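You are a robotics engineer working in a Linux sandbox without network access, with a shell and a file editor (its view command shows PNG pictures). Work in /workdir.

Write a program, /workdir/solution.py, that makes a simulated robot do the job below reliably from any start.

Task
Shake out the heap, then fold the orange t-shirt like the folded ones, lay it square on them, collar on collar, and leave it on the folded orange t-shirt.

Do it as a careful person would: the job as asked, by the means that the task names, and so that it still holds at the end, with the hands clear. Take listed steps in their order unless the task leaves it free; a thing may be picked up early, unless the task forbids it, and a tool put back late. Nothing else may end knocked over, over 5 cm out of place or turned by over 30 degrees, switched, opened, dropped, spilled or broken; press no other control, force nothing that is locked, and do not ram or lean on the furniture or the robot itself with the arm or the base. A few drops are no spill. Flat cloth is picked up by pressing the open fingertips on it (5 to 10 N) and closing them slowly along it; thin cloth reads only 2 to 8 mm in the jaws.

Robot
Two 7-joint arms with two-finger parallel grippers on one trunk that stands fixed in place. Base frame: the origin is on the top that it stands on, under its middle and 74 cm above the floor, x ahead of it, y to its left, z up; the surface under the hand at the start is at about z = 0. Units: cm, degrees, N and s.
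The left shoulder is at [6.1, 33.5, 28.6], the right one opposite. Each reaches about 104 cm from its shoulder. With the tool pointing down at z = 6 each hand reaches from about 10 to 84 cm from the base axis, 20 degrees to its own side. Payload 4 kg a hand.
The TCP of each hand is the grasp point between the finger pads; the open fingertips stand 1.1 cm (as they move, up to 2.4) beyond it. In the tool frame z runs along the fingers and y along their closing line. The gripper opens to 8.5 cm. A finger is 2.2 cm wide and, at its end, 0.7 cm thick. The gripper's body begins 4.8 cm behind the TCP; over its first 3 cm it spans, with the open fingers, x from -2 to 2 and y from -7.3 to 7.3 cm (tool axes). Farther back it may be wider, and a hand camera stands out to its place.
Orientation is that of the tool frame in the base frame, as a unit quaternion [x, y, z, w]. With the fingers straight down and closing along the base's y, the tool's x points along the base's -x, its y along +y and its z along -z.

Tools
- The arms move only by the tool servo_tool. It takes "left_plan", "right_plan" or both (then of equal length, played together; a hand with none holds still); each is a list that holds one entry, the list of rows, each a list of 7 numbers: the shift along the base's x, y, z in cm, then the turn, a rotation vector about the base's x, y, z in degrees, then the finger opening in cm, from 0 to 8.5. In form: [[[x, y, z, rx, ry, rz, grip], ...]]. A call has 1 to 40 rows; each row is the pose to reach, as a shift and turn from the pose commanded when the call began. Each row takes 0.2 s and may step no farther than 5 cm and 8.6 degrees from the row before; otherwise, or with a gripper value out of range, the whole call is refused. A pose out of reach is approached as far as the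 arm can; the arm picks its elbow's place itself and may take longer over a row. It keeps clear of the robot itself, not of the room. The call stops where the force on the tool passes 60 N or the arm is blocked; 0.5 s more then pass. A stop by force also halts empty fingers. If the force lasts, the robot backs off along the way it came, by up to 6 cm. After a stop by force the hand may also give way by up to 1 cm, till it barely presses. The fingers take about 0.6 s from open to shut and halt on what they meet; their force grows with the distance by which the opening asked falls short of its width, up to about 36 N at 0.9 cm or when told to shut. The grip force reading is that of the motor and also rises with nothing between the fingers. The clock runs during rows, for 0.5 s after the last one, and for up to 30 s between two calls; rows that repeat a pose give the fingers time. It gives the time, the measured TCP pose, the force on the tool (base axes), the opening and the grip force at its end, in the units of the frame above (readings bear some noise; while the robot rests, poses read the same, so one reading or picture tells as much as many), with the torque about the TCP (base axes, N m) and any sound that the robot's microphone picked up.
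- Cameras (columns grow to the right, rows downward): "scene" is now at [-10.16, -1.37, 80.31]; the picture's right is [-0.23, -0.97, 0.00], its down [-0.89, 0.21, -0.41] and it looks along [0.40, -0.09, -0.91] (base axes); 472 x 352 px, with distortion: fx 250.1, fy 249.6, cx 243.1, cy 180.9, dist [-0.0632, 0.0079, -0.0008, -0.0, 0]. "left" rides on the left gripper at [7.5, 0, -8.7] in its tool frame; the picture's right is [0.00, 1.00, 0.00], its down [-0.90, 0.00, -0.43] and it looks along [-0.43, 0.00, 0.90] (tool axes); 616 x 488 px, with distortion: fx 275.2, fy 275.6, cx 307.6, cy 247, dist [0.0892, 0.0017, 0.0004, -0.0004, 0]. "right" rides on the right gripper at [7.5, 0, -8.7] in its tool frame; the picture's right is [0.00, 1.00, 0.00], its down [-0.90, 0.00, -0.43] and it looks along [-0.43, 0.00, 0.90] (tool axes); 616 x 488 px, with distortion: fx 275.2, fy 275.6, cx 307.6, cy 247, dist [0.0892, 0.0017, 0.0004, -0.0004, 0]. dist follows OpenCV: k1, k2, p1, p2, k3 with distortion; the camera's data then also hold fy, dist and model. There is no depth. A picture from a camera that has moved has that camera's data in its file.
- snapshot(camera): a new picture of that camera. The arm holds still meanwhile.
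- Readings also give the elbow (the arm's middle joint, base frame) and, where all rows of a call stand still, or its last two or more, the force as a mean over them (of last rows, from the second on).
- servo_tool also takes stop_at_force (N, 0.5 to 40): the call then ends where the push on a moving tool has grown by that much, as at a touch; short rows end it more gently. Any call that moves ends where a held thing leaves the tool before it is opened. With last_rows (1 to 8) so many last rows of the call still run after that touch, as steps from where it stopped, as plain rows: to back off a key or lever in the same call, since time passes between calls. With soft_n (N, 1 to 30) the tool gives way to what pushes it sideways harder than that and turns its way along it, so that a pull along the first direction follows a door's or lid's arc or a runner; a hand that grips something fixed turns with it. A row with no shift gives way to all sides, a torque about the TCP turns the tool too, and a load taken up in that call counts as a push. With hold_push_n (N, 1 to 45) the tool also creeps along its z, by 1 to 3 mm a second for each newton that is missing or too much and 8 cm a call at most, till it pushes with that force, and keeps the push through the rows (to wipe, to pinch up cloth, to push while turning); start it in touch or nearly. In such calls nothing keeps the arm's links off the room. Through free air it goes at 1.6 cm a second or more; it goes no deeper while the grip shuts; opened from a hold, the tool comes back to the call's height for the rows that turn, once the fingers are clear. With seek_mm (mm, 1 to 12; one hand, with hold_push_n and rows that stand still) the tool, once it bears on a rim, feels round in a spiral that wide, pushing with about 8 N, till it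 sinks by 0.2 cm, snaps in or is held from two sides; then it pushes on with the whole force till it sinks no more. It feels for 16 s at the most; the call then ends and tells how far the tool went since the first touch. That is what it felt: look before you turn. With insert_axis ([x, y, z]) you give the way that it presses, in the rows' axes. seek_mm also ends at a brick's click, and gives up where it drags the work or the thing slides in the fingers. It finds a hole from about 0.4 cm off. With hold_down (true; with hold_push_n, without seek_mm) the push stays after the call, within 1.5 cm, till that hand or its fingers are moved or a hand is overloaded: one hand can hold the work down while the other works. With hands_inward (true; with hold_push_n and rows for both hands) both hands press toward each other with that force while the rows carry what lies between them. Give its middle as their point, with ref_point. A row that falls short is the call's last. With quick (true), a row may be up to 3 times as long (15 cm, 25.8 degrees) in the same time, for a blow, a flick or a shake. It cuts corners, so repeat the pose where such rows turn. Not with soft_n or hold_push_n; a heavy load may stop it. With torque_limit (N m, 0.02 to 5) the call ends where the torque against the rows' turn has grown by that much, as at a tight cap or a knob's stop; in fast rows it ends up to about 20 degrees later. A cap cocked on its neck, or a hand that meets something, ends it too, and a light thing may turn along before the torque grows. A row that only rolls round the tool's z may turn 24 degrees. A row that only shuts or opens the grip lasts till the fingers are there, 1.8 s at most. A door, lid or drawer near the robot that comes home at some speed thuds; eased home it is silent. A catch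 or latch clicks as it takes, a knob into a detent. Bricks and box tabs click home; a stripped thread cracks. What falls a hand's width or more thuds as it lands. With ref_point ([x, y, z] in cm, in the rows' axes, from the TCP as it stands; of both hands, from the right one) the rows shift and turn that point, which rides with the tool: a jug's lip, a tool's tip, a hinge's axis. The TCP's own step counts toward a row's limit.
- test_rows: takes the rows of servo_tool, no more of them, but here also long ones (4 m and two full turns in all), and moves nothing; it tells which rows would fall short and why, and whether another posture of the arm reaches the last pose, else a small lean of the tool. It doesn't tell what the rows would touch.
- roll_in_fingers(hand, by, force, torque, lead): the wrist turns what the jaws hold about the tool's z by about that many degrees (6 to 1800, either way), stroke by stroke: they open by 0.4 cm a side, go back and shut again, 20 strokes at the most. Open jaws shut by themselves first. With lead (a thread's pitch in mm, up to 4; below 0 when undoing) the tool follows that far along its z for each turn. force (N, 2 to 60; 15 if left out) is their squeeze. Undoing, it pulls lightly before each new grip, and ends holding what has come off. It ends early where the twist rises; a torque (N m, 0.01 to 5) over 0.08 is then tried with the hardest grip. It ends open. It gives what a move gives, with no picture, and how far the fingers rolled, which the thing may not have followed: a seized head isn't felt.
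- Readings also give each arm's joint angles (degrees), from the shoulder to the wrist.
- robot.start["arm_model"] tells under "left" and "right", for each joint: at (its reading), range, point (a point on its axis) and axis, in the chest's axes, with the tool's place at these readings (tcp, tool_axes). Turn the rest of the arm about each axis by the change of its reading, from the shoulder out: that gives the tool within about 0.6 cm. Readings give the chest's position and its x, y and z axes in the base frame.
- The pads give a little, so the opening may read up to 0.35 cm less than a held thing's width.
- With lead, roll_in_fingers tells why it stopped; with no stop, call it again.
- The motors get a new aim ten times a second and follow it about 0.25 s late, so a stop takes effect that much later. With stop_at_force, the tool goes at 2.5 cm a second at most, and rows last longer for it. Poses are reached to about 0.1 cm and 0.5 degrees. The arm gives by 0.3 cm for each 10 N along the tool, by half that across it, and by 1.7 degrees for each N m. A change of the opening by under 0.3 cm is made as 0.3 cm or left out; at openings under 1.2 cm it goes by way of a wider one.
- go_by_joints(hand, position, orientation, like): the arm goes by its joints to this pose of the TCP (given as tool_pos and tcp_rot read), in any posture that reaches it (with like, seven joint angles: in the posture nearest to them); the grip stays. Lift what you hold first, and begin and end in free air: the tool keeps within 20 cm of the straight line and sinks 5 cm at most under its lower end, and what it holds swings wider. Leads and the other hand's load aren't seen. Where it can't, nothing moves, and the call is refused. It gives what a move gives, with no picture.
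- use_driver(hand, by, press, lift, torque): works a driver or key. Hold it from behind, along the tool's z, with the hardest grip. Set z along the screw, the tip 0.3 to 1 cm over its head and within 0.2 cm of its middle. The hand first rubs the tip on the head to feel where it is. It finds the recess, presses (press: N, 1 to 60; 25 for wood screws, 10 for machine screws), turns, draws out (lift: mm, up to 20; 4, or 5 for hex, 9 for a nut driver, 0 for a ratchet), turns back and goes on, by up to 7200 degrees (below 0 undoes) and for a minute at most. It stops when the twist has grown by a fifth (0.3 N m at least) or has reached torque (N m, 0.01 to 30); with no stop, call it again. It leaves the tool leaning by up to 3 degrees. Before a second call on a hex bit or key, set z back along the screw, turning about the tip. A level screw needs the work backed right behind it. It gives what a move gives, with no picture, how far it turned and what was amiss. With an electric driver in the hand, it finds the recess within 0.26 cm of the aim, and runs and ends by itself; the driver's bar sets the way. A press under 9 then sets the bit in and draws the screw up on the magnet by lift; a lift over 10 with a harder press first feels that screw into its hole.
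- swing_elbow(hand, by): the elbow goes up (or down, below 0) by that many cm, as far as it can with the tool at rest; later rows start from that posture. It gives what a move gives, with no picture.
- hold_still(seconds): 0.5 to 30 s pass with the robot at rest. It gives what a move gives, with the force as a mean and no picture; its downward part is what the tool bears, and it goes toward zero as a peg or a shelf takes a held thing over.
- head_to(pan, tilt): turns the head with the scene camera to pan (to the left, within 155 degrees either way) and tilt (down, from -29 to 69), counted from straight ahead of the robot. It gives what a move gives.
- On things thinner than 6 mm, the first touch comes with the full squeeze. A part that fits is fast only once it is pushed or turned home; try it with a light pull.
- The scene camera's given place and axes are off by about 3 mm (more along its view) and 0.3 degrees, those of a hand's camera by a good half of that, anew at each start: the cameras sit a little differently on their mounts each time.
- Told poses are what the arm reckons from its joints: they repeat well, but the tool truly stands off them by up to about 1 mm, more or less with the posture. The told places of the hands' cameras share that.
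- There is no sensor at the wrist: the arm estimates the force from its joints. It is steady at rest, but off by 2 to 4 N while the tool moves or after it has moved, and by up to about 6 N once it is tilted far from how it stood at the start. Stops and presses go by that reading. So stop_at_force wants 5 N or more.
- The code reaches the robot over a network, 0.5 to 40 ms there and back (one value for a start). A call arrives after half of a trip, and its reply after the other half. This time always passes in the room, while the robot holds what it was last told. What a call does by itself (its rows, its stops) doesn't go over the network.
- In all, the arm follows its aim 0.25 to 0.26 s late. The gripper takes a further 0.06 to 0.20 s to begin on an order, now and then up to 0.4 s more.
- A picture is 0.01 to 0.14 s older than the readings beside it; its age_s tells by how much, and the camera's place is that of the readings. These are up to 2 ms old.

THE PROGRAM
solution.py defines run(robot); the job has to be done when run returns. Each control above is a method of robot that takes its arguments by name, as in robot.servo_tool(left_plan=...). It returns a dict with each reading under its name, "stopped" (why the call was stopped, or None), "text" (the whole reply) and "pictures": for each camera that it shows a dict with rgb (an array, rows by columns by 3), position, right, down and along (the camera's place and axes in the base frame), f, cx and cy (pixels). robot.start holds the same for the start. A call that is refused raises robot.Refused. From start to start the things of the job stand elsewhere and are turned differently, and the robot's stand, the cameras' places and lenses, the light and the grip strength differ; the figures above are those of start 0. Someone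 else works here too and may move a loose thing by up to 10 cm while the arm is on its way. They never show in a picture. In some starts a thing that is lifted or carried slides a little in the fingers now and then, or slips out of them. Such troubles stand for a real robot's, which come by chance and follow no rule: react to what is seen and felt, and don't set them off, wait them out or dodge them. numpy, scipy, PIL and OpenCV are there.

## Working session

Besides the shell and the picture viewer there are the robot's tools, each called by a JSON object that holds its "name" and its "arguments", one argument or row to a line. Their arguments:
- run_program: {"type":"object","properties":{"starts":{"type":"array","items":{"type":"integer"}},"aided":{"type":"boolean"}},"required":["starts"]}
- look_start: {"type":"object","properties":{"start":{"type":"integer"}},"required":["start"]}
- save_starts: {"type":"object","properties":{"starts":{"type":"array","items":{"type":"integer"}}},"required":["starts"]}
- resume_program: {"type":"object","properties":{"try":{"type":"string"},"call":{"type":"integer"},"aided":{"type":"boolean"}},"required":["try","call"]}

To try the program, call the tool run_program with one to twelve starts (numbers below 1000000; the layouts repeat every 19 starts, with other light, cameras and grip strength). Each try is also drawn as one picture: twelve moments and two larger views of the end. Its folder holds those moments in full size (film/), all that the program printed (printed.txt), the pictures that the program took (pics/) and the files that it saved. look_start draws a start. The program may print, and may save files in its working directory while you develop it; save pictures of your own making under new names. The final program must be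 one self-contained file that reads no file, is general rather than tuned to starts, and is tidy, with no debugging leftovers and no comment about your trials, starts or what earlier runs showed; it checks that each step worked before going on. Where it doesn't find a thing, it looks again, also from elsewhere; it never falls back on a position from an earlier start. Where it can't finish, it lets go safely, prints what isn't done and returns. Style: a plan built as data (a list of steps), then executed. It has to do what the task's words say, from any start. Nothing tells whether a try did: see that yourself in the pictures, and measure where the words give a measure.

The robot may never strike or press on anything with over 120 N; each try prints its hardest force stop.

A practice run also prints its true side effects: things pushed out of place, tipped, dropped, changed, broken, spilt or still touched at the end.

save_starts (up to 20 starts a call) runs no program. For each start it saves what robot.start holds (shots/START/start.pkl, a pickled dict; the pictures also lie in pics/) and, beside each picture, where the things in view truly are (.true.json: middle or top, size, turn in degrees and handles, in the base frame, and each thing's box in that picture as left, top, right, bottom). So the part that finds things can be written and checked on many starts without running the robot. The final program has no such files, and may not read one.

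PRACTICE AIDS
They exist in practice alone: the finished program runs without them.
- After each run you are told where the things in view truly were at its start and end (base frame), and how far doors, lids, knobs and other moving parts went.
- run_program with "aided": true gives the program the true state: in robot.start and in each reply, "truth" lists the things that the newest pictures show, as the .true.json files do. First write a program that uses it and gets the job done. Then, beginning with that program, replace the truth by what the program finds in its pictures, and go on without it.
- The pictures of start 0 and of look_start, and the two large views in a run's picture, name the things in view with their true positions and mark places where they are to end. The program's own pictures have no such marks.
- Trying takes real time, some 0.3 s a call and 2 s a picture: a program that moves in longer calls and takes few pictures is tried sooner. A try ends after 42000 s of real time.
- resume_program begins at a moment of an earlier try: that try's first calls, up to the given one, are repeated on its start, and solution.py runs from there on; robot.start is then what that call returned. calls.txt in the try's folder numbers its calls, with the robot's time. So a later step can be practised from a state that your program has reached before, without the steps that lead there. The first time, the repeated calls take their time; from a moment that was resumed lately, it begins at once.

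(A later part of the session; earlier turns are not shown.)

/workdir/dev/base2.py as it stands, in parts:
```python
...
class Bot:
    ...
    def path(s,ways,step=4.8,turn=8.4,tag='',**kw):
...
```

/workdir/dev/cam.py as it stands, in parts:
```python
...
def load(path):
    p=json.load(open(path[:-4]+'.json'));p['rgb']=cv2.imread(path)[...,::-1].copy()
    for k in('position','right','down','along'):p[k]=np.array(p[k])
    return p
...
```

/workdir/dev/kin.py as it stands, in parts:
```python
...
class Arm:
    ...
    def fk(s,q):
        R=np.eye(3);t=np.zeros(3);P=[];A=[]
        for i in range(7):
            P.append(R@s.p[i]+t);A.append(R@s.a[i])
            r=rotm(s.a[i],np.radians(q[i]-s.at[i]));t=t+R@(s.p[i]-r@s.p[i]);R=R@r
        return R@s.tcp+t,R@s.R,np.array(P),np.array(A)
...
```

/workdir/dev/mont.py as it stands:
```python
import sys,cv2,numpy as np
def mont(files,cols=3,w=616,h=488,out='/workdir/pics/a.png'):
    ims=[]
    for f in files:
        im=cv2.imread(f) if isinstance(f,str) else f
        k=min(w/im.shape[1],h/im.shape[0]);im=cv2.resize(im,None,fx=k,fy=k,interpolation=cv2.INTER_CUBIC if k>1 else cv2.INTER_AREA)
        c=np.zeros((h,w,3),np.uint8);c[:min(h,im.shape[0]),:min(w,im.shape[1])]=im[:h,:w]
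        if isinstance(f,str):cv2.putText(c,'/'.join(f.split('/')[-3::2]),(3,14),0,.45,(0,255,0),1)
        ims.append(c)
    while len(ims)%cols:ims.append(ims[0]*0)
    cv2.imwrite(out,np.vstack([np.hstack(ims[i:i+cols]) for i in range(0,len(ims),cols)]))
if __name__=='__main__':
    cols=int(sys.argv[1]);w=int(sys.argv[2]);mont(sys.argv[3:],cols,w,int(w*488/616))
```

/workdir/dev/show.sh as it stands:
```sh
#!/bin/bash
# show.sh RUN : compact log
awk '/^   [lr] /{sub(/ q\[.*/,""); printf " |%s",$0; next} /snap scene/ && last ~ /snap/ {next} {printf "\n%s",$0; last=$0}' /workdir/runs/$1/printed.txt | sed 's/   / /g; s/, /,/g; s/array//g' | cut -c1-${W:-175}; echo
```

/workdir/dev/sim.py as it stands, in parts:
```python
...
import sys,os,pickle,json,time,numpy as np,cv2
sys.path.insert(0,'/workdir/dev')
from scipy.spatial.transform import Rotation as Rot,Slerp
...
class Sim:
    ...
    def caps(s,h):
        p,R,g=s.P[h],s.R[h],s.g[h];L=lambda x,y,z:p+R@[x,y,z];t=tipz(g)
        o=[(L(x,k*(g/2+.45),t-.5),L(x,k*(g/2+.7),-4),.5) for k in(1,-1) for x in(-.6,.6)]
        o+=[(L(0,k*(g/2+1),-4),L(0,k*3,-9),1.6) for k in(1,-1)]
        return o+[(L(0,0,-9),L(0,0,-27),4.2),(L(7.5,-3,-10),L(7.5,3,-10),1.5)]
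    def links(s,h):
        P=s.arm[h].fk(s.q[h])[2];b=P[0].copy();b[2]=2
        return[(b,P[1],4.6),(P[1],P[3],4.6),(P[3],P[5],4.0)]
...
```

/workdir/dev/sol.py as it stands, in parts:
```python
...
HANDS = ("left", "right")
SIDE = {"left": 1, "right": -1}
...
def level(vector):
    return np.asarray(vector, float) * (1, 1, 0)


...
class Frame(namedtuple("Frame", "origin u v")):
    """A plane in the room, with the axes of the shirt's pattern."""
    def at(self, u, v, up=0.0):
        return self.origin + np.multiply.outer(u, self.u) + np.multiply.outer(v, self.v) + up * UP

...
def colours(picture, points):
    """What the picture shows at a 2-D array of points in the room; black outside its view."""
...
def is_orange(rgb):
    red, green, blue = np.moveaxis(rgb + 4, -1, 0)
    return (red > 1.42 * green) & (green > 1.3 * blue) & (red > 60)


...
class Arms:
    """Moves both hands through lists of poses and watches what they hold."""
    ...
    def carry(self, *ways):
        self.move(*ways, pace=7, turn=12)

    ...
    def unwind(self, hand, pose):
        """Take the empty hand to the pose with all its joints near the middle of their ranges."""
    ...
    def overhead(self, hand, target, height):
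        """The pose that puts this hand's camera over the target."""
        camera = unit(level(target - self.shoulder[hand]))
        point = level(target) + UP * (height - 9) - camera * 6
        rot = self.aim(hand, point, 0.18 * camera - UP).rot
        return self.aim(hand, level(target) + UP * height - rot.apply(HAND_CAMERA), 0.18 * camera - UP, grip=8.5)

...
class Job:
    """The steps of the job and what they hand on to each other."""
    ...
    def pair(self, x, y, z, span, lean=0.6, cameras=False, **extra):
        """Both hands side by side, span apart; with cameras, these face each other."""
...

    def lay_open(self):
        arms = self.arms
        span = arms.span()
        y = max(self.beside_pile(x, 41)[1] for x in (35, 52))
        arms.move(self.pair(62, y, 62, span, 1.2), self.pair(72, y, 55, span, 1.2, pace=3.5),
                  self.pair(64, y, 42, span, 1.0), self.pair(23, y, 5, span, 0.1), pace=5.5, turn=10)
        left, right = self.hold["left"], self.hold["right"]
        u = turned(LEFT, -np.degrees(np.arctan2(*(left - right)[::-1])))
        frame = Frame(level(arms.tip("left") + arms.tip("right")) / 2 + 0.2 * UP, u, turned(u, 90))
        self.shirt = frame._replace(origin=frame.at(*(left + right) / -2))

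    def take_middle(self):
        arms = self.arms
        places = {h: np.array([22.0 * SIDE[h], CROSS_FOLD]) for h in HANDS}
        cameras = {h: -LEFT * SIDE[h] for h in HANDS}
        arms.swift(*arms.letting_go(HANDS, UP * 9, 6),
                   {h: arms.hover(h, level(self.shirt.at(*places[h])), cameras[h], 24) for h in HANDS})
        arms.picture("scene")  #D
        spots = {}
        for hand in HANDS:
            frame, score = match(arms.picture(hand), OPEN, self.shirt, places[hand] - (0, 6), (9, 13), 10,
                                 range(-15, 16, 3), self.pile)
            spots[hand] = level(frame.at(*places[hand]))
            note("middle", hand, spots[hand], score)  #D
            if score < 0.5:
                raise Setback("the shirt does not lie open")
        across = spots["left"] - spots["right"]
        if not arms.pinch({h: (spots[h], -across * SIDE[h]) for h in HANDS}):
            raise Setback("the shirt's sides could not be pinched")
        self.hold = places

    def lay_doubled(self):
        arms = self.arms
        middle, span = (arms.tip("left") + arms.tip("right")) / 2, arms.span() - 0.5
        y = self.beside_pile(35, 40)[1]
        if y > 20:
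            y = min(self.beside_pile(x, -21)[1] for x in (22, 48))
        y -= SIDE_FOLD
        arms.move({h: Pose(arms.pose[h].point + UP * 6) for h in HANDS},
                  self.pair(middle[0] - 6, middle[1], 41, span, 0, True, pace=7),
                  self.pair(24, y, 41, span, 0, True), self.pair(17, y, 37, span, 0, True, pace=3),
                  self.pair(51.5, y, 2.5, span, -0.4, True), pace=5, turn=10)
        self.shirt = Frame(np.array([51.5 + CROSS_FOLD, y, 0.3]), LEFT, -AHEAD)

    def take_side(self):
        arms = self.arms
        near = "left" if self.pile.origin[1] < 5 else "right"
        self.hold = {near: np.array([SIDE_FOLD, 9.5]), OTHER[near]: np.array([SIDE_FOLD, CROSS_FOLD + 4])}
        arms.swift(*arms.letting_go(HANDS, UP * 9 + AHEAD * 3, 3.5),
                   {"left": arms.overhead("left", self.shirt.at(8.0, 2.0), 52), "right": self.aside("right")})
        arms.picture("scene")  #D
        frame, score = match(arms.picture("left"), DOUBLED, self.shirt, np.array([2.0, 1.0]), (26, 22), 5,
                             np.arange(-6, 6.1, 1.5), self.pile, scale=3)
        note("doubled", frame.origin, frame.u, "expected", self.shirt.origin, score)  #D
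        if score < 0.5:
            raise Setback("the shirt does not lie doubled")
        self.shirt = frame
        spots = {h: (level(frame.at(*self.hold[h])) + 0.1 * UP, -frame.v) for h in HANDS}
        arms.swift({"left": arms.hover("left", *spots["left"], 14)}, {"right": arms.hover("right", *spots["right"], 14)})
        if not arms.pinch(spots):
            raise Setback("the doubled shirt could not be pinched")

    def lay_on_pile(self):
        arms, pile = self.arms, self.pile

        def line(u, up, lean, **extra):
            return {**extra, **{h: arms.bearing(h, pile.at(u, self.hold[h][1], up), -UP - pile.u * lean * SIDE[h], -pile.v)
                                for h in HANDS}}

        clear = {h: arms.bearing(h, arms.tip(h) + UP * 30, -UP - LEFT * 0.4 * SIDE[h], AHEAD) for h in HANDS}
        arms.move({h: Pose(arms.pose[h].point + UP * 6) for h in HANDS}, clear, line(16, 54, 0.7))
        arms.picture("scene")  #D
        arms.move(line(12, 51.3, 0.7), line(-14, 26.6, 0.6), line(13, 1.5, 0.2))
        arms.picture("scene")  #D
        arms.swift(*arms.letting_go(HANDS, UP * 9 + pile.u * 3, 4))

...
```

View /workdir/runs/011_start14/film.png

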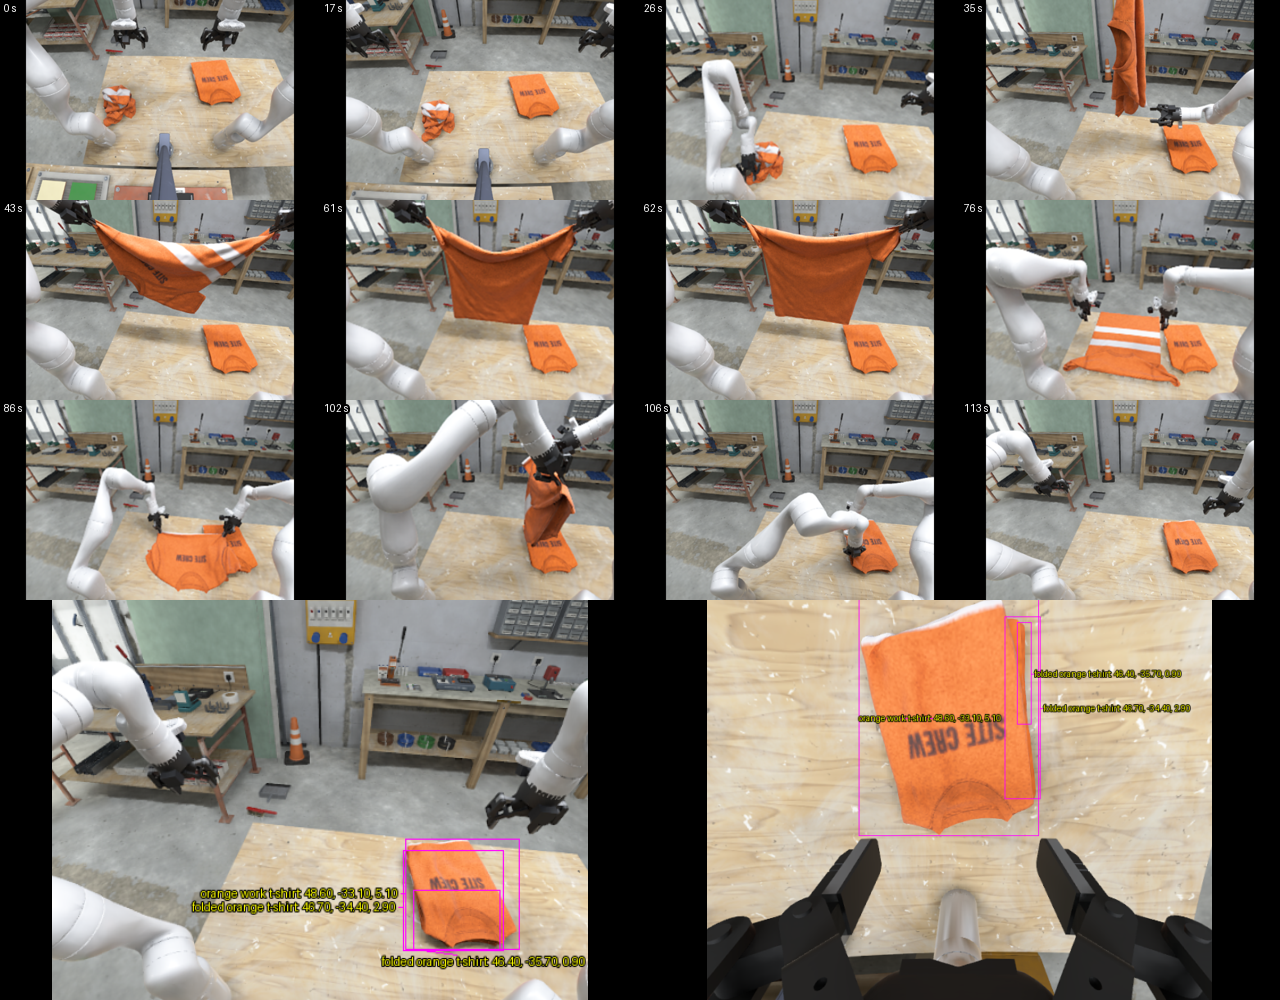

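```bash
cd /workdir; cat > dev/meas.py <<'E'
"""python3 dev/meas.py RUN... : top views of the pile before and after, in the pile's frame, with the extents"""
import sys,glob,re,json;sys.path.insert(0,'/workdir/dev')
import cam,sol,mont,numpy as np,cv2
S=9
def truth(k):
    tr=[]
    for c in('scene','left','right'):tr+=json.load(open(f'/workdir/shots/{k%19}/pics/000_{c}.true.json'))['things']
    return [t for t in tr if t['name'].startswith('folded') and t['centre'][2]>2][0]
def view(f,fr,z):
    p=cam.load(f);a=np.arange(24,-24,-1/S);b=np.arange(21,-21,-1/S);B,A=np.meshgrid(b,a)
    return sol.colours(p,fr[0]+A[...,None]*fr[1]+B[...,None]*fr[2]+[0,0,z])
def box(im,a0,a1,b0,b1,col):cv2.rectangle(im,(int((21-b1)*S),int((24-a1)*S)),(int((21-b0)*S),int((24-a0)*S)),col,1)
def extent(rgb):
    r,g,b=np.moveaxis(rgb,-1,0);m=sol.is_orange(rgb);wood=np.median((r/(b+1))[~m&(r>90)]);white=(r/(b+1)<1+(wood-1)*.35)&(r>110)
    m=cv2.morphologyEx((m|white&(cv2.dilate(m.astype(np.uint8),np.ones((3*S,3*S)))>0)).astype(np.uint8),cv2.MORPH_OPEN,np.ones((7,7)))
    n,l=cv2.connectedComponents(m);m=l==np.bincount(l[l>0]).argmax();i,j=np.where(m);a,b=24-i/S,21-j/S
    far=[a[abs(b-k)<1].max(initial=-99) for k in(11,0,-11)];lf=[b[abs(a-k)<1].max(initial=-99) for k in(-10,2,14)];rt=[b[abs(a-k)<1].min(initial=99) for k in(-10,2,14)]
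    return m,f'along {a.min():.1f}..{a.max():.1f} across {b.min():.1f}..{b.max():.1f} | far {np.round(far,1)} left {np.round(lf,1)} right {np.round(rt,1)}'
ims=[]
for run in sys.argv[1:]:
    k=int(run.split('start')[1]);t=truth(k);y=np.radians(t['yaw']-90);fr=(np.r_[t['centre'][:2],0],np.array([np.cos(y),np.sin(y),0]),np.array([-np.sin(y),np.cos(y),0]))
    fs=[f for f in sorted(glob.glob(f'/workdir/runs/{run}/pics/*.png')) if 'scene' not in f and '/000_' not in f]
    im=view(fs[-1],fr,4.7);m,txt=extent(im);print(run,txt);im=im.astype(np.uint8)[...,::-1].copy()
    if len(sys.argv)<4:
        b=view(fs[0],fr,3.3);print('  before',extent(b)[1]);b=b.astype(np.uint8)[...,::-1].copy();box(b,-18.6,18.6,-14.3,14.3,(255,0,0));ims.append(b)
    box(im,-18.6,18.6,-14.3,14.3,(255,0,0));box(im,-21.1,21.1,-16.8,16.8,(0,0,0));cv2.putText(im,run,(3,12),0,.45,(0,0,0),1);ims.append(im)
mont.mont(ims,min(4,len(ims)),42*S,48*S)
print(t)
E
python3 dev/meas.py 011_start14; cp pics/a.png pics/b.png; P=runs/011_start14/pics; Q=runs/011_start4/pics; python3 dev/mont.py 4 400 $P/073_left.png $P/074_right.png $P/085_left.png $P/098_scene.png $Q/070_scene.png $Q/076_scene.png $Q/078_right.png $Q/090_left.png
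```

```text
011_start14 along -18.3..18.1 across -13.8..14.4 | far [17.1 17.6 18.1] left [14.1 14.  13.4] right [-13.6 -13.1 -13.8]
  before along -17.4..17.6 across -14.2..13.9 | far [17.4 17.6 17.3] left [13.9 13.6 13.4] right [-13.9 -13.4 -14.2]
{'name': 'folded orange t-shirt', 'centre': [46.7, -34.4, 2.9], 'size': [28.6, 37.2, 2.0], 'yaw': 99.0, 'tilt': 0, 'foot_top_z': [2.0, 3.9], 'box': [289, 104, 379, 185]}
```

View /workdir/pics/b.png

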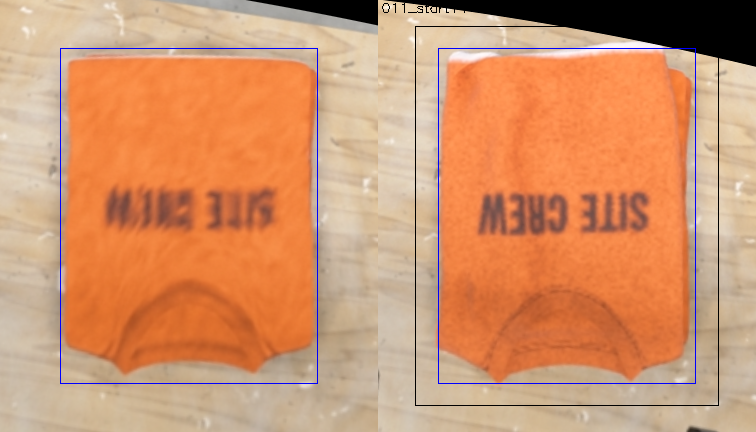

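View /workdir/pics/a.png

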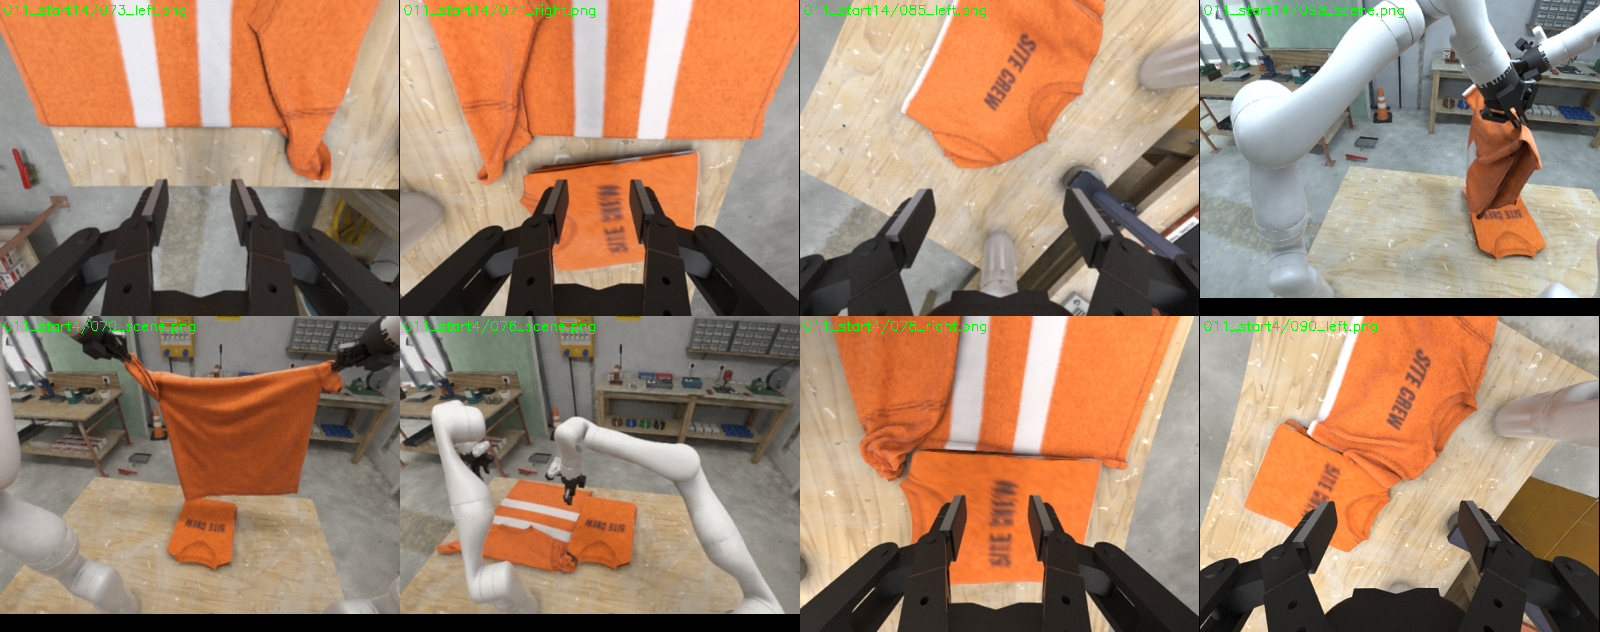

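```bash
cd /workdir; W=215 dev/show.sh 011_start4 | sed -n '12,75p'; Q=runs/011_start4/pics; python3 dev/mont.py 4 400 $Q/034_right.png $Q/038_right.png $Q/045_scene.png $Q/051_right.png $Q/061_scene.png $Q/067_scene.png $Q/077_left.png $Q/089_scene.png
```

```text
[41s sim ] snap right  T [[30.5,75.7,0.4],[30.6,64.9,0.2],[18.5,77.4,1.2],[36.5,71.6,0.1]] [23.2,56.5,0.4] 0.12
[47s sim 22.2] 6 rows | l [24.1,62.0,45.1] F[1.7,-0.8,-0.1] gap 8.53 | r [42.0,-42.2,42.0] F[-0.3,-1.3,0.9] gap 8.53
[48s sim ] snap left  T [[30.5,75.7,0.4],[30.6,64.9,0.2],[18.5,77.4,1.2],[36.5,71.6,0.1]] [23.2,56.5,0.4] 0.12
edge [28.35,66.52,0.0] [18.3,75.6,0.0]
[53s sim 24.0] 2 rows | l [20.9,65.8,36.1] F[1.3,-0.8,-0.1] gap 8.53 | r [42.1,-42.0,42.0] F[-1.6,-0.8,2.6] gap 8.53
[54s sim ] snap left  T [[30.5,75.7,0.4],[30.6,64.9,0.2],[18.5,77.4,1.2],[36.5,71.6,0.1]] [23.2,56.5,0.4] 0.12
edge [28.42,66.07,0.0] [18.35,75.52,0.0]
[79s sim 26.2] 8 rows | l [18.4,75.6,2.5] F[0.3,-1.5,7.2] gap 4.6 | r [42.1,-42.0,42.0] F[-1.2,-0.5,1.6] gap 8.53
push {'left': 7.3}
[116s sim 27.3] 3 rows | l [18.4,75.6,2.8] F[0.7,-0.4,3.4] gap 0.63 | r [42.1,-42.0,42.0] F[-1.2,-0.5,1.7] gap 8.53
== take it by both sleeves
[323s sim 31.9] 20 rows | l [42.1,36.5,95.0] F[1.7,-0.4,-2.4] gap 0.4 | r [59.0,17.6,28.0] F[-0.8,-2.1,0.7] gap 8.53
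[376s sim ] snap right  T [[43.8,34.7,16.3],[53.7,36.5,39.8],[43.0,36.5,97.1],[50.6,37.1,28.5]] [45.6,45.5,63.8] 0.07
tip [42.98,37.12,16.0]
[406s sim 34.1] 1 rows | l [42.0,36.5,95.0] F[0.5,-0.6,-1.1] gap 0.4 | r [59.0,17.5,22.0] F[1.0,-1.8,3.0] gap 8.53
[442s sim ] snap right  T [[43.7,33.3,16.3],[52.6,36.0,39.7],[43.0,36.5,97.1],[50.0,36.6,28.4]] [44.9,45.1,63.7] 0.07
tip [42.96,35.72,16.7]
[480s sim 36.5] 2 rows | l [42.0,36.5,95.0] F[0.4,-0.4,-1.1] gap 0.4 | r [42.4,20.1,22.7] F[-1.0,-2.6,1.5] gap 8.53
[482s sim ] snap right  T [[44.4,33.3,16.4],[52.3,38.0,39.7],[43.0,36.5,97.1],[49.7,38.0,28.4]] [42.6,44.8,63.7] 0.07
tip [44.51,33.99,16.7]
tip [44.69,32.84,16.58]
[694s sim 44.2] 9 rows | l [42.0,36.5,95.0] F[0.7,-0.1,-0.8] gap 0.4 | r [44.7,33.2,17.9] F[-1.1,-1.5,1.8] gap 0.36
[803s sim 47.8] 14 rows | l [49.5,41.9,73.2] F[0.5,-1.2,0.0] gap 0.4 | r [49.5,-33.9,73.2] F[1.8,-0.4,3.2] gap 0.4
[805s sim ] snap scene  T [[50.9,-34.3,74.5],[51.8,-2.8,38.6],[51.4,42.7,73.9],[49.3,-7.7,26.8]] [51.2,26.4,42.3] 0.15
sag 6.35 75.0
fits [(0.88,[[33,7],[-20,-46]],-1),(0.88,[[34,6],[-21,-46]],-1),(0.83,[[35,6],[-20,-48]],1),(0.82,[[34,8],[-20,-48]],1),(0.77,[[-36,6],[21,-48]],1)]
hold {'left': ([32.75, 7.25]),'right': ([-20.25,-45.5 ])} 0.88
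[971s sim 52.6] 20 rows | l [19.7,33.6,9.6] F[0.5,-0.7,0.8] gap 0.4 | r [19.2,-43.1,9.7] F[-2.5,-0.6,2.4] gap 0.36
[1229s sim 56.7] 11 rows | l [19.7,33.6,9.7] F[0.5,-0.8,0.6] gap 0.4 | r [48.0,-20.1,26.0] F[-1.6,-0.7,1.1] gap 4.47
[1234s sim ] snap right  T [[20.6,-43.9,0.8],[42.3,-10.9,3.0],[20.7,34.0,7.8],[43.5,-15.9,0.1]] [39.7,17.7,4.1] 0.49
corner [42.5,-15.72,0.0] expected [48.0,-19.97,0.0] [0.92,-0.4,0.0]
[1357s sim 58.7] 7 rows | l [19.7,33.6,9.7] F[0.7,-0.9,0.5] gap 0.4 | r [42.4,-15.8,2.5] F[-3.2,-0.4,15.7] gap 4.6
push {'right': 14.6}
[1388s sim 59.4] 1 rows | l [19.7,33.6,9.7] F[0.6,-0.8,0.5] gap 0.4 | r [42.5,-15.8,2.6] F[-2.6,-0.7,10.7] gap 4.56
push {'right': 9.6}
[1461s sim 61.1] 3 rows | l [19.7,33.6,9.7] F[0.7,-1.0,0.5] gap 0.4 | r [42.4,-15.7,2.9] F[-4.6,0.0,7.8] gap 0.8
[1578s sim 64.7] 15 rows | l [49.4,31.6,73.3] F[0.0,-0.6,-0.4] gap 0.4 | r [49.4,-23.6,73.3] F[3.0,-1.2,1.9] gap 0.32
[1581s sim ] snap scene  T [[50.1,-28.1,25.4],[46.7,16.8,19.2],[51.5,31.8,74.2],[51.8,-24.0,71.6]] [57.1,4.2,55.3] 0.16
sag 6.02 54.25
[1636s sim 66.6] 3 rows | l [49.5,32.4,73.3] F[-0.5,-2.1,-0.7] gap 0.4 | r [49.5,-24.4,73.2] F[1.5,-0.9,0.7] gap 0.32
[1637s sim ] snap scene  T [[47.7,-28.3,25.4],[47.5,17.5,19.6],[51.5,32.7,74.2],[51.9,-24.9,71.5]] [57.5,4.2,56.4] 0.17
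sag 5.12 56.03
[1670s sim 67.7] 3 rows | l [49.4,33.1,73.3] F[0.0,-1.2,-2.4] gap 0.4 | r [49.6,-25.0,73.2] F[-0.3,-2.5,3.1] gap 0.32
[1672s sim ] snap scene  T [[49.0,-28.2,25.3],[48.2,17.7,20.0],[51.4,33.4,74.2],[52.0,-25.4,71.5]] [57.1,4.3,57.2] 0.16
sag 3.98 57.28
fits [(0.87,[[30,11],[-28,1]],1),(0.87,[[30,11],[-28,1]],-1),(0.87,[[32,8],[-26,2]],1),(0.87,[[32,8],[-26,2]],-1),(0.87,[[30,11],[-28,2]],1)]
hold {'left': ([30.25,11.  ]),'right': ([-28.  ,1.25])} 0.87
== shake it out
[1761s sim 71.1] 11 rows | l [49.5,33.1,73.3] F[0.3,-0.4,-2.0] gap 0.4 | r [49.5,-25.0,73.3] F[1.2,-0.8,3.0] gap 0.32
[1762s sim ] snap scene  T [[50.7,-28.6,25.4],[45.1,17.7,19.5],[51.5,33.4,74.1],[51.8,-25.5,71.5]] [52.4,4.3,56.1] 0.15
== lay it open
[1912s sim 77.1] 27 rows | l [22.7,80.3,6.9] F[0.8,0.0,-0.6] gap 0.36 | r [22.8,21.8,8.2] F[1.2,0.0,1.6] gap 0.32
== take it by its middle
[1964s sim 81.6] 17 rows | l [49.6,67.7,24.0] F[-0.4,-0.1,0.5] gap 4.56 | r [42.2,22.6,24.0] F[-0.5,-1.7,0.1] gap 4.51
[1966s sim ] snap scene  T [[66.7,19.7,1.6],[70.7,66.9,0.6],[21.3,81.7,3.1],[23.2,22.2,3.1]] [37.0,51.5,0.6] 0.68
[1967s sim ] snap left  T [[66.7,19.7,1.6],[70.7,66.9,0.6],[21.3,81.7,3.1],[23.2,22.2,3.1]] [37.0,51.5,0.6] 0.68
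middle left [39.46,67.54,0.0] 0.87
[1968s sim ] snap right  T [[66.7,19.7,1.6],[70.7,66.9,0.6],[21.3,81.7,3.1],[23.2,22.2,3.1]] [37.0,51.5,0.6] 0.68
middle right [35.19,28.33,0.0] 0.61
[1990s sim 83.5] 6 rows | l [39.4,67.6,2.4] F[-0.4,-2.5,9.4] gap 4.6 | r [35.2,28.3,2.5] F[-1.4,-1.5,8.8] gap 4.56
push {'left': 8.9,'right': 8.700000000000001}
[2087s sim 84.7] 3 rows | l [39.5,67.6,2.7] F[1.1,-1.7,4.5] gap 0.71 | r [35.2,28.3,2.8] F[-1.4,-1.0,4.9] gap 0.71
== lay it down doubled
[2408s sim 95.3] 36 rows | l [52.2,-5.6,8.0] F[1.0,0.0,-0.1] gap 0.23 | r [52.2,-45.9,4.4] F[-1.0,-0.5,0.4] gap 0.21
```

View /workdir/pics/a.png

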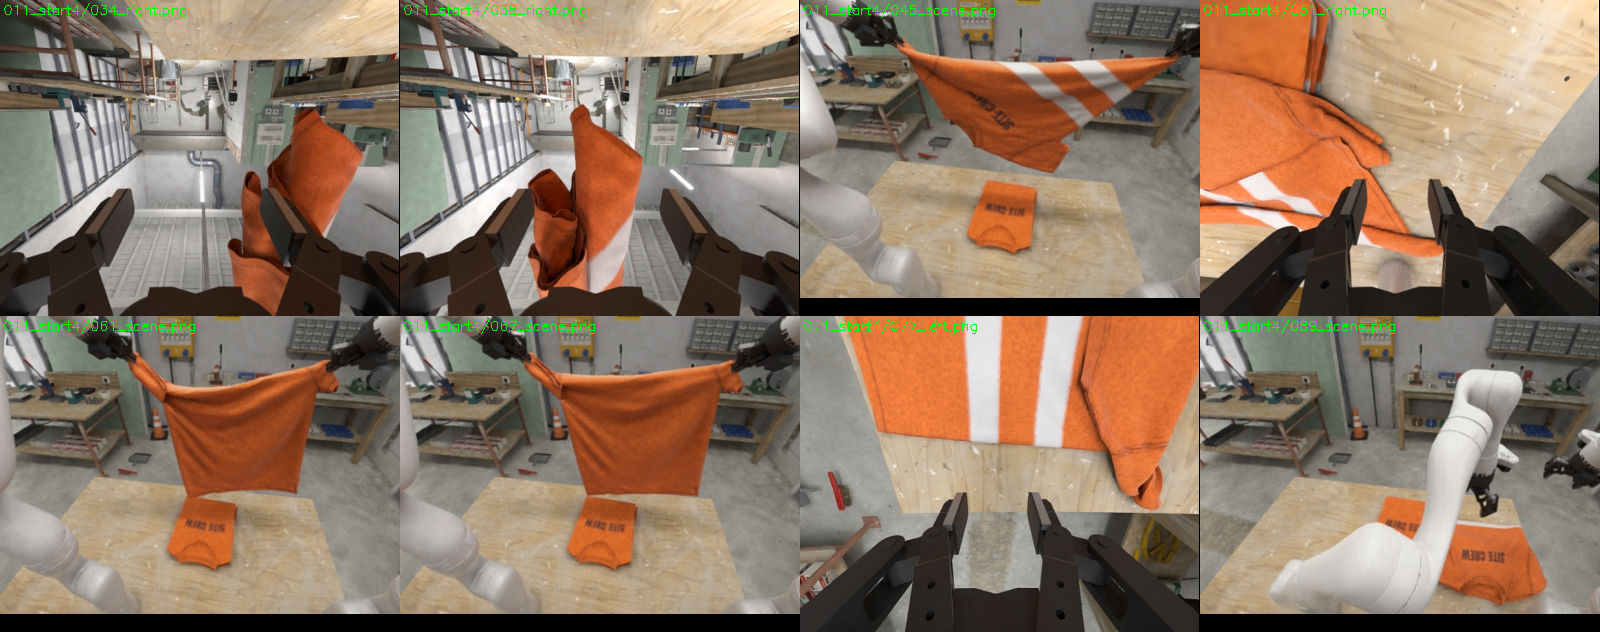

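```bash
cd /workdir
cat dev/kin.py dev/fake.py; python3 - <<'E'
import json,numpy as np
for k in range(19):
    tr=[]
    for c in('scene','left','right'):tr+=json.load(open(f'shots/{k}/pics/000_{c}.true.json'))['things']
    t=[t for t in tr if t['name'].startswith('folded') and t['centre'][2]>2][0]
    print(k,t['centre'][:2],t['yaw']-90,end=' | ')
E
grep -A2 -n "sim 103.5\|sim 100.4\|sim 95.3\|sim 84.7\|sim 77.1\|sim 81.6" runs/011_start4/printed.txt | cut -c1-140;  grep -A2 "sim 102.2\|sim 106.4\|sim 86.1\|sim 79.7\|sim 71.4" runs/011_start14/printed.txt | cut -c1-140; grep -c TEST runs/011_start*/printed.txt
```

```text
import numpy as np,pickle
from scipy.spatial.transform import Rotation as Rot
def rotm(a,t):
    x,y,z=a;c,s=np.cos(t),np.sin(t);C=1-c
    return np.array([[c+x*x*C,x*y*C-z*s,x*z*C+y*s],[y*x*C+z*s,c+y*y*C,y*z*C-x*s],[z*x*C-y*s,z*y*C+x*s,c+z*z*C]])
class Arm:
    def __init__(s,m,chest=(0,0,28.59)):
        s.at=np.array(m['at']);s.rng=np.array(m['range']);s.p=np.array(m['point'])+chest;s.a=np.array(m['axis']);s.a/=np.linalg.norm(s.a,axis=1)[:,None]
        s.tcp=np.array(m['tcp'])+chest;s.R=Rot.from_matrix(np.array(m['tool_axes']).T).as_matrix()
    def fk(s,q):
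        R=np.eye(3);t=np.zeros(3);P=[];A=[]
        for i in range(7):
            P.append(R@s.p[i]+t);A.append(R@s.a[i])
            r=rotm(s.a[i],np.radians(q[i]-s.at[i]));t=t+R@(s.p[i]-r@s.p[i]);R=R@r
        return R@s.tcp+t,R@s.R,np.array(P),np.array(A)
if __name__=='__main__':
    d=pickle.load(open('/workdir/shots/3/start.pkl','rb'))
    np.set_printoptions(precision=2,suppress=True)
    for h in('left','right'):
        a=Arm(d['arm_model'][h]);p,R,P,A=a.fk(np.zeros(7));print(p,R,P,A,sep='\n')
    print(a.fk([-73.4, 8.6, -47.0, 145.1, -80.4, 73.0, 149.4])[0])
"""kinematics-only stand-in, to check reach before a real run"""
import sys,pickle,numpy as np,re
sys.path.insert(0,'/workdir/dev')
from kin import *
def ik(arm,q,p,R,iters=30):
    q=np.array(q,float)
    t,r,P,A=arm.fk(q);J=np.vstack([np.cross(A,t-P).T,A.T*25]);n=np.linalg.svd(J)[2][-1]
    g=-np.sign(q)*np.maximum(0,abs(q)-(arm.rng[:,1]-20))*.2*np.array([1,1,1,0,1,1,1])
    q=np.clip(q+n*np.clip(n@g,-4,4),arm.rng[:,0],arm.rng[:,1])
    for it in range(iters):
        t,r,P,A=arm.fk(q)
        e=np.r_[p-t,Rot.from_matrix(R@r.T).as_rotvec()*25]
        if np.linalg.norm(e)<.02:break
        J=np.vstack([np.cross(A,t-P).T,A.T*25])
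        w=np.ones(7)
        for k in range(3):
            Jw=J*w;d=np.degrees(w*(Jw.T@np.linalg.solve(Jw@Jw.T+np.eye(6)*1.0,e)))
            d*=min(1,10/np.abs(d).max())
            bad=((q+d<arm.rng[:,0])|(q+d>arm.rng[:,1]))&(w>0)&((np.abs(q-arm.rng[:,0])<1e-6)|(np.abs(q-arm.rng[:,1])<1e-6))
            if not bad.any():break
            w[bad]=0
        q=np.clip(q+d,arm.rng[:,0],arm.rng[:,1])
    t,r,P,A=arm.fk(q)
    return q,t,r
class Fake:
    def __init__(s,q,truth):
        d=pickle.load(open('/workdir/shots/3/start.pkl','rb'));s.arm={h:Arm(d['arm_model'][h]) for h in q};s.q=q;s.t=0;s.truth=truth;s.start=s.read()
    def read(s):
        o={'time_s':round(s.t,1),'stopped':None,'text':'','truth':[s.truth],'pictures':{'left':0,'right':0,'scene':0}}
        for h in s.q:
            t,r,_,_=s.arm[h].fk(s.q[h]);o.update({h+'_tool_pos':t.round(2).tolist(),h+'_tcp_rot':Rot.from_matrix(r).as_quat(),h+'_contact_force':0,h+'_finger_gap':.4,h+'_joint angles':np.round(s.q[h]).tolist()})
        return o
    def servo_tool(s,**k):
        for h in s.q:
            if h+'_plan' in k:
                t0,r0,_,_=s.arm[h].fk(s.q[h]);n=len(k[h+'_plan'][0])
                for i,row in enumerate(k[h+'_plan'][0]):
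                    p=t0+row[:3];R=Rot.from_rotvec(row[3:6],degrees=True).as_matrix()@r0
                    s.q[h],t,r=ik(s.arm[h],s.q[h],p,R)
                    if np.linalg.norm(t-p)>.3:print('SHORT',h,i,p.round(1),np.linalg.norm(t-p).round(1),s.q[h].round())
        s.t+=.2*n+.5
        return s.read()
    def test_rows(s,**k):return s.read()
    snapshot=head_to=hold_still=test_rows
0 [39.1, -40.0] 12.0 | 1 [46.8, 14.7] -9.0 | 2 [38.5, 2.2] -11.0 | 3 [36.9, -28.2] -2.0 | 4 [42.9, 9.2] -3.0 | 5 [38.6, -39.5] 7.0 | 6 [48.2, -23.3] 5.0 | 7 [43.8, 5.8] 11.0 | 8 [44.6, -27.9] 10.0 | 9 [38.2, 11.7] -13.0 | 10 [40.8, 4.4] 8.0 | 11 [45.6, -28.0] -12.0 | 12 [47.0, -33.2] 0.0 | 13 [44.1, -2.9] -6.0 | 14 [46.7, -34.4] 9.0 | 15 [48.3, -28.1] -5.0 | 16 [29.1, 1.0] 10.0 | 17 [42.7, -34.5] -3.0 | 18 [41.2, -26.8] -3.0 | 108:[1912s sim 77.1] 27 rows  
109-   l [22.7, 80.3, 6.9] F[0.8, 0.0, -0.6] gap 0.36 q[-50, 63, 58, 74, -52, 90, 32] 
110-   r [22.8, 21.8, 8.2] F[1.2, 0.0, 1.6] gap 0.32 q[56, 42, -26, 100, 43, 26, -36]
--
112:[1964s sim 81.6] 17 rows  
113-   l [49.6, 67.7, 24.0] F[-0.4, -0.1, 0.5] gap 4.56 q[-24, 38, 30, 68, -18, 78, 142] 
114-   r [42.2, 22.6, 24.0] F[-0.5, -1.7, 0.1] gap 4.51 q[42, 53, -42, 45, 32, 82, 20]
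--
124:[2087s sim 84.7] 3 rows  
125-   l [39.5, 67.6, 2.7] F[1.1, -1.7, 4.5] gap 0.71 q[-37, 44, 15, 100, -17, 38, 157] 
126-   r [35.2, 28.3, 2.8] F[-1.4, -1.0, 4.9] gap 0.71 q[51, 68, -38, 52, 37, 65, 3]
--
128:[2408s sim 95.3] 36 rows  
129-   l [52.2, -5.6, 8.0] F[1.0, 0.0, -0.1] gap 0.23 q[-134, -70, -119, 57, -75, 100, 96] 
130-   r [52.2, -45.9, 4.4] F[-1.0, -0.5, 0.4] gap 0.21 q[-22, 59, 0, 68, -9, 80, 119]
--
132:[2463s sim 100.4] 13 rows  
133-   l [29.5, -12.5, 42.2] F[1.5, 0.2, -0.4] gap 8.53 q[-82, -41, -86, 60, -53, 106, 35] 
134-   r [42.0, -42.0, 42.0] F[0.2, -2.8, 1.5] gap 8.53 q[-17, -7, 3, 97, -8, 70, 4]
--
139:[2481s sim 103.5] 10 rows  
140-   l [48.5, -12.0, 14.1] F[-0.1, 0.7, -0.2] gap 4.51 q[-109, -70, -96, 58, -70, 96, -10] 
141-   r [28.4, -15.9, 18.6] F[-0.8, -0.6, 0.2] gap 4.51 q[7, 6, -35, 127, 8, 46, -53]
[1625s sim 71.4] 20 rows  
   l [23.1, 40.3, 6.8] F[2.1, -1.2, -1.6] gap 0.32 q[-20, 35, 38, 136, -41, 53, 43] 
   r [23.6, -24.5, 8.0] F[0.5, 1.7, 2.4] gap 0.36 q[-5, 28, -7, 135, -20, 40, 14]
--
[1725s sim 79.7] 3 rows  
   l [40.8, 29.6, 2.7] F[0.0, -2.1, 4.5] gap 0.47 q[10, 35, 6, 125, -11, 20, 95] 
   r [40.7, -13.8, 2.6] F[-2.3, -0.4, 6.1] gap 0.4 q[12, 41, -24, 115, 31, 30, 32]
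--
[1888s sim 86.1] 25 rows  
   l [52.3, 12.4, 4.4] F[-0.2, -1.7, -1.8] gap 0.4 q[8, 56, -5, 76, -19, 67, 92] 
   r [52.2, -31.7, 8.0] F[-1.1, 1.7, 1.4] gap 0.36 q[-17, 53, -17, 76, -3, 75, 99]
--
[2285s sim 102.2] 15 rows  
   l [35.3, -18.9, 59.2] F[2.8, -0.9, -1.7] gap 0.47 q[61, 17, 16, 47, -25, 80, -58] 
   r [57.5, -18.0, 59.0] F[-1.0, 0.7, 0.3] gap 0.47 q[-36, 31, -68, 46, -7, 86, -2]
--
[2442s sim 106.4] 18 rows  
   l [36.0, -22.8, 7.4] F[0.7, -2.5, 0.3] gap 0.47 q[68, 50, 16, 77, -23, 46, -53] 
   r [58.7, -20.0, 7.3] F[0.2, -0.2, 6.0] gap 0.47 q[-14, 53, -40, 84, 25, 52, -20]
runs/011_start14/printed.txt:0
runs/011_start4/printed.txt:1
```

```bash
cd /workdir; cat > dev/k1.py <<'E'
"""kinematics only: python3 dev/k1.py STARTS : clearance between the arms and joint extremes in each step"""
import sys;sys.path.insert(0,'/workdir/dev')
from sim import *
import sol
sol.Arms.log=lambda *a:None;sol.note=lambda *a:None
class K(Sim):
    def picture(s,c):return dict(s.d0['pictures'][c])
    def cover(s):return 0
    def play(s,traj,grips,dur):
        for i in range(1,len(dur)+1):
            for h in traj:
                s.q[h]=np.array(traj[h][i]);s.P[h],s.R[h]=s.arm[h].fk(s.q[h])[:2]
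                if grips:s.g[h]=max(.4,grips[h][i-1])
            A={h:s.links(h)+s.caps(h)[4:] for h in HANDS};pts=lambda k:(np.vstack([np.linspace(a,b,9) for a,b,r in k]),np.repeat([r for a,b,r in k],9))
            (a,ra),(b,rb)=pts(A['left']),pts(A['right']);d=(np.linalg.norm(a[:,None]-b[None],axis=2)-ra[:,None]-rb[None]).min()
            s.rec.append((d,dur[i-1] if grips else 0,*abs(s.q['left']),*abs(s.q['right'])))
        s.t+=sum(dur)+.5
    def wait(s,t):s.t+=t
def go(k,only=None):
    s=K(k,heap=False);s.rec=[];j=sol.Job(s);a=j.arms
    sol.match=lambda p,pat,guess,*x,**kw:(guess,1.)
    j.pile=sol.Frame(s.pile+[0,0,3.7]-s.pax*-.85,s.pay,-s.pax)
    for h in HANDS:a.unwind(h,a.overhead(h,np.array([44,48.0*sol.SIDE[h],0]),55))
    a.carry(j.pair(*sol.SHOW,64,1.2));j.hold={'left':np.array([33,4.]),'right':np.array([-34,4.])}
    if hasattr(j,'refind_pile'):j.refind_pile=lambda *x:None
    if hasattr(j,'stripe_ends'):j.stripe_ends=lambda h,place:sol.level(j.shirt.at(*place))
    out=f'{k:2d}'
    for n in('lay_open','take_middle','lay_doubled','take_side','lay_on_pile'):
        s.rec=[];s.notes=[]
        try:getattr(j,n)()
        except sol.Setback as e:out+=' FAIL'
        r=np.array(s.rec);m=r.max(0)
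        if not only or n in only:out+=f' |{n[-5:]} c{r[:,0].min():4.1f} t{m[1]:.1f} q3 {m[4]:3.0f},{m[11]:3.0f} q7 {m[8]:3.0f},{m[15]:3.0f}'+(' S'+s.notes[0][:60] if s.notes else '')
    print(out,flush=True)
if __name__=='__main__':
    for k in eval(sys.argv[1]):go(k,sys.argv[2:])
E
python3 dev/k1.py "[14,4]" 2>&1 | grep -v TEST; sed -i 's/near = "left" if self.pile.origin\[1\] < 5 else "right"/near = "left"/' dev/sol.py; python3 dev/k1.py "range(19)" take_middle lay_doubled take_side lay_on_pile | grep -v TEST; python3 -c "
import pickle;print(pickle.load(open('shots/3/start.pkl','rb'))['arm_model']['left']['range'])"
```

```text
14 |_open c51.0 t0.2 q3  24,  4 q7  35, 18 |iddle c26.0 t0.2 q3  31, 21 q7  85, 55 |ubled c26.0 t0.2 q3  31, 30 q7 102,123 |_side c 9.1 t0.3 q3  28, 25 q7  82,104 |_pile c 9.6 t0.2 q3  39, 53 q7  82, 58
 4 |_open c12.6 t0.2 q3  48, 35 q7  55, 47 |iddle c12.9 t0.2 q3  50, 54 q7 148, 47 |ubled c18.9 t0.3 q3  77,139 q7 151, 79 |_side c 7.2 t0.2 q3  53,164 q7  61, 82 |_pile c 9.6 t0.2 q3  52,152 q7  61, 45
 0 |iddle c26.0 t0.2 q3  26, 17 q7  79, 61 |ubled c26.0 t0.2 q3  36, 25 q7  97,131 |_side c 9.2 t0.3 q3  28, 21 q7  78,110 |_pile c 4.9 t0.2 q3  36, 42 q7  99, 53
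 1 |iddle c 8.9 t0.2 q3  49, 65 q7 156, 44 |ubled c15.5 t0.2 q3  60,148 q7 159, 68 |_side c 8.9 t0.4 q3  44,118 q7  84, 73 |_pile c 8.2 t0.8 q3  97, 79 q7  83, 71
 2 |iddle c17.1 t0.2 q3  50, 51 q7 142, 48 |ubled c21.3 t0.3 q3  61,131 q7 145,102 |_side c 1.1 t0.5 q3  51,142 q7  86,102 |_pile c 1.4 t0.8 q3 111,141 q7  85, 31
 3 |iddle c26.0 t0.2 q3  37, 25 q7  95, 47 |ubled c26.0 t0.2 q3  19, 35 q7 110,106 |_side c 9.4 t0.3 q3  32, 33 q7  93, 94 |_pile c 9.5 t0.3 q3  54, 59 q7  83, 64
 4 |iddle c12.9 t0.2 q3  50, 54 q7 148, 47 |ubled c18.9 t0.3 q3  77,139 q7 151, 79 |_side c 8.9 t0.6 q3  53,117 q7  88, 82 |_pile c 9.0 t0.8 q3 108, 78 q7  87, 65
 5 |iddle c26.0 t0.2 q3  24, 16 q7  77, 63 |ubled c26.0 t0.2 q3  36, 24 q7  95,130 |_side c 9.2 t0.3 q3  28, 21 q7  78,110 |_pile c 4.3 t0.2 q3  36, 40 q7  89, 53
 6 |iddle c26.0 t0.2 q3  42, 30 q7 106, 39 |ubled c26.0 t0.2 q3  15, 43 q7 118,100 |_side c 6.3 t0.3 q3  28, 40 q7  98, 86 |_pile c 7.9 t0.2 q3  45, 73 q7  72, 67
 7 |iddle c13.9 t0.2 q3  50, 54 q7 147, 47 |ubled c19.5 t0.3 q3  65,136 q7 149, 97 |_side c 1.4 t0.4 q3  52,141 q7  87, 99 |_pile c 1.6 t0.2 q3  38,150 q7  86, 22
 8 |iddle c26.0 t0.2 q3  40, 27 q7 100, 44 |ubled c26.0 t0.2 q3  20, 38 q7 114,109 |_side c 9.4 t0.3 q3  31, 33 q7  92, 94 |_pile c 9.6 t0.2 q3  52, 66 q7  92, 64
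 9 |iddle c10.8 t0.2 q3  49, 59 q7 152, 45 |ubled c17.2 t0.3 q3  75,141 q7 155, 79 |_side c 8.9 t0.6 q3  53,117 q7  88, 82 |_pile c 9.6 t1.6 q3 122, 77 q7  87, 74 S46.3 left short (18, 1.0, [-65, 38, -118, 55, 8, 117, -33])
10 |iddle c15.1 t0.2 q3  50, 52 q7 145, 48 |ubled c20.2 t0.3 q3  65,134 q7 148, 95 |_side c 1.4 t0.4 q3  52,141 q7  87, 98 |_pile c 1.7 t0.2 q3  38,147 q7  86, 24
11 |iddle c26.0 t0.2 q3  41, 28 q7 102, 42 |ubled c26.0 t0.2 q3  14, 40 q7 115,100 |_side c 7.9 t0.2 q3  29, 38 q7  98, 88 |_pile c 8.8 t0.2 q3  40, 64 q7  60, 66
12 |iddle c26.0 t0.2 q3  31, 20 q7  85, 56 |ubled c26.0 t0.2 q3  27, 29 q7 102,117 |_side c 9.2 t0.3 q3  30, 27 q7  86,101 |_pile c 9.6 t0.2 q3  39, 53 q7  77, 60
13 |iddle c21.6 t0.2 q3  49, 50 q7 136, 45 |ubled c19.0 t0.4 q3  59,126 q7 140,115 |_side c-3.1 t0.3 q3  51,124 q7  85,110 |_pile c-3.0 t0.2 q3  37,123 q7  85, 40
14 |iddle c26.0 t0.2 q3  31, 21 q7  85, 55 |ubled c26.0 t0.2 q3  31, 30 q7 102,123 |_side c 9.1 t0.3 q3  28, 25 q7  82,104 |_pile c 9.6 t0.2 q3  39, 53 q7  82, 58
15 |iddle c26.0 t0.2 q3  39, 26 q7  98, 45 |ubled c26.0 t0.2 q3  17, 37 q7 112,103 |_side c 7.9 t0.2 q3  29, 35 q7  95, 91 |_pile c 8.8 t0.2 q3  39, 64 q7  62, 65
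16 |iddle c15.6 t0.2 q3  50, 52 q7 144, 48 |ubled c20.5 t0.3 q3  63,133 q7 147,104 |_side c 1.0 t0.5 q3  52,142 q7  87,103 |_pile c 1.3 t0.2 q3  52,148 q7  88, 24
17 |iddle c26.0 t0.2 q3  29, 20 q7  84, 57 |ubled c26.0 t0.2 q3  29, 28 q7 101,118 |_side c 9.2 t0.3 q3  29, 26 q7  85,102 |_pile c 9.5 t0.2 q3  40, 49 q7  77, 59
18 |iddle c26.0 t0.2 q3  39, 27 q7  99, 45 |ubled c26.0 t0.2 q3  16, 38 q7 113,103 |_side c 7.9 t0.3 q3  29, 35 q7  96, 91 |_pile c 8.8 t0.2 q3  46, 63 q7  71, 65
[[-175.0, 175.0], [-126.0, 126.0], [-175.0, 175.0], [2.0, 145.0], [-175.0, 175.0], [-117.0, 117.0], [-175.0, 175.0]]
```

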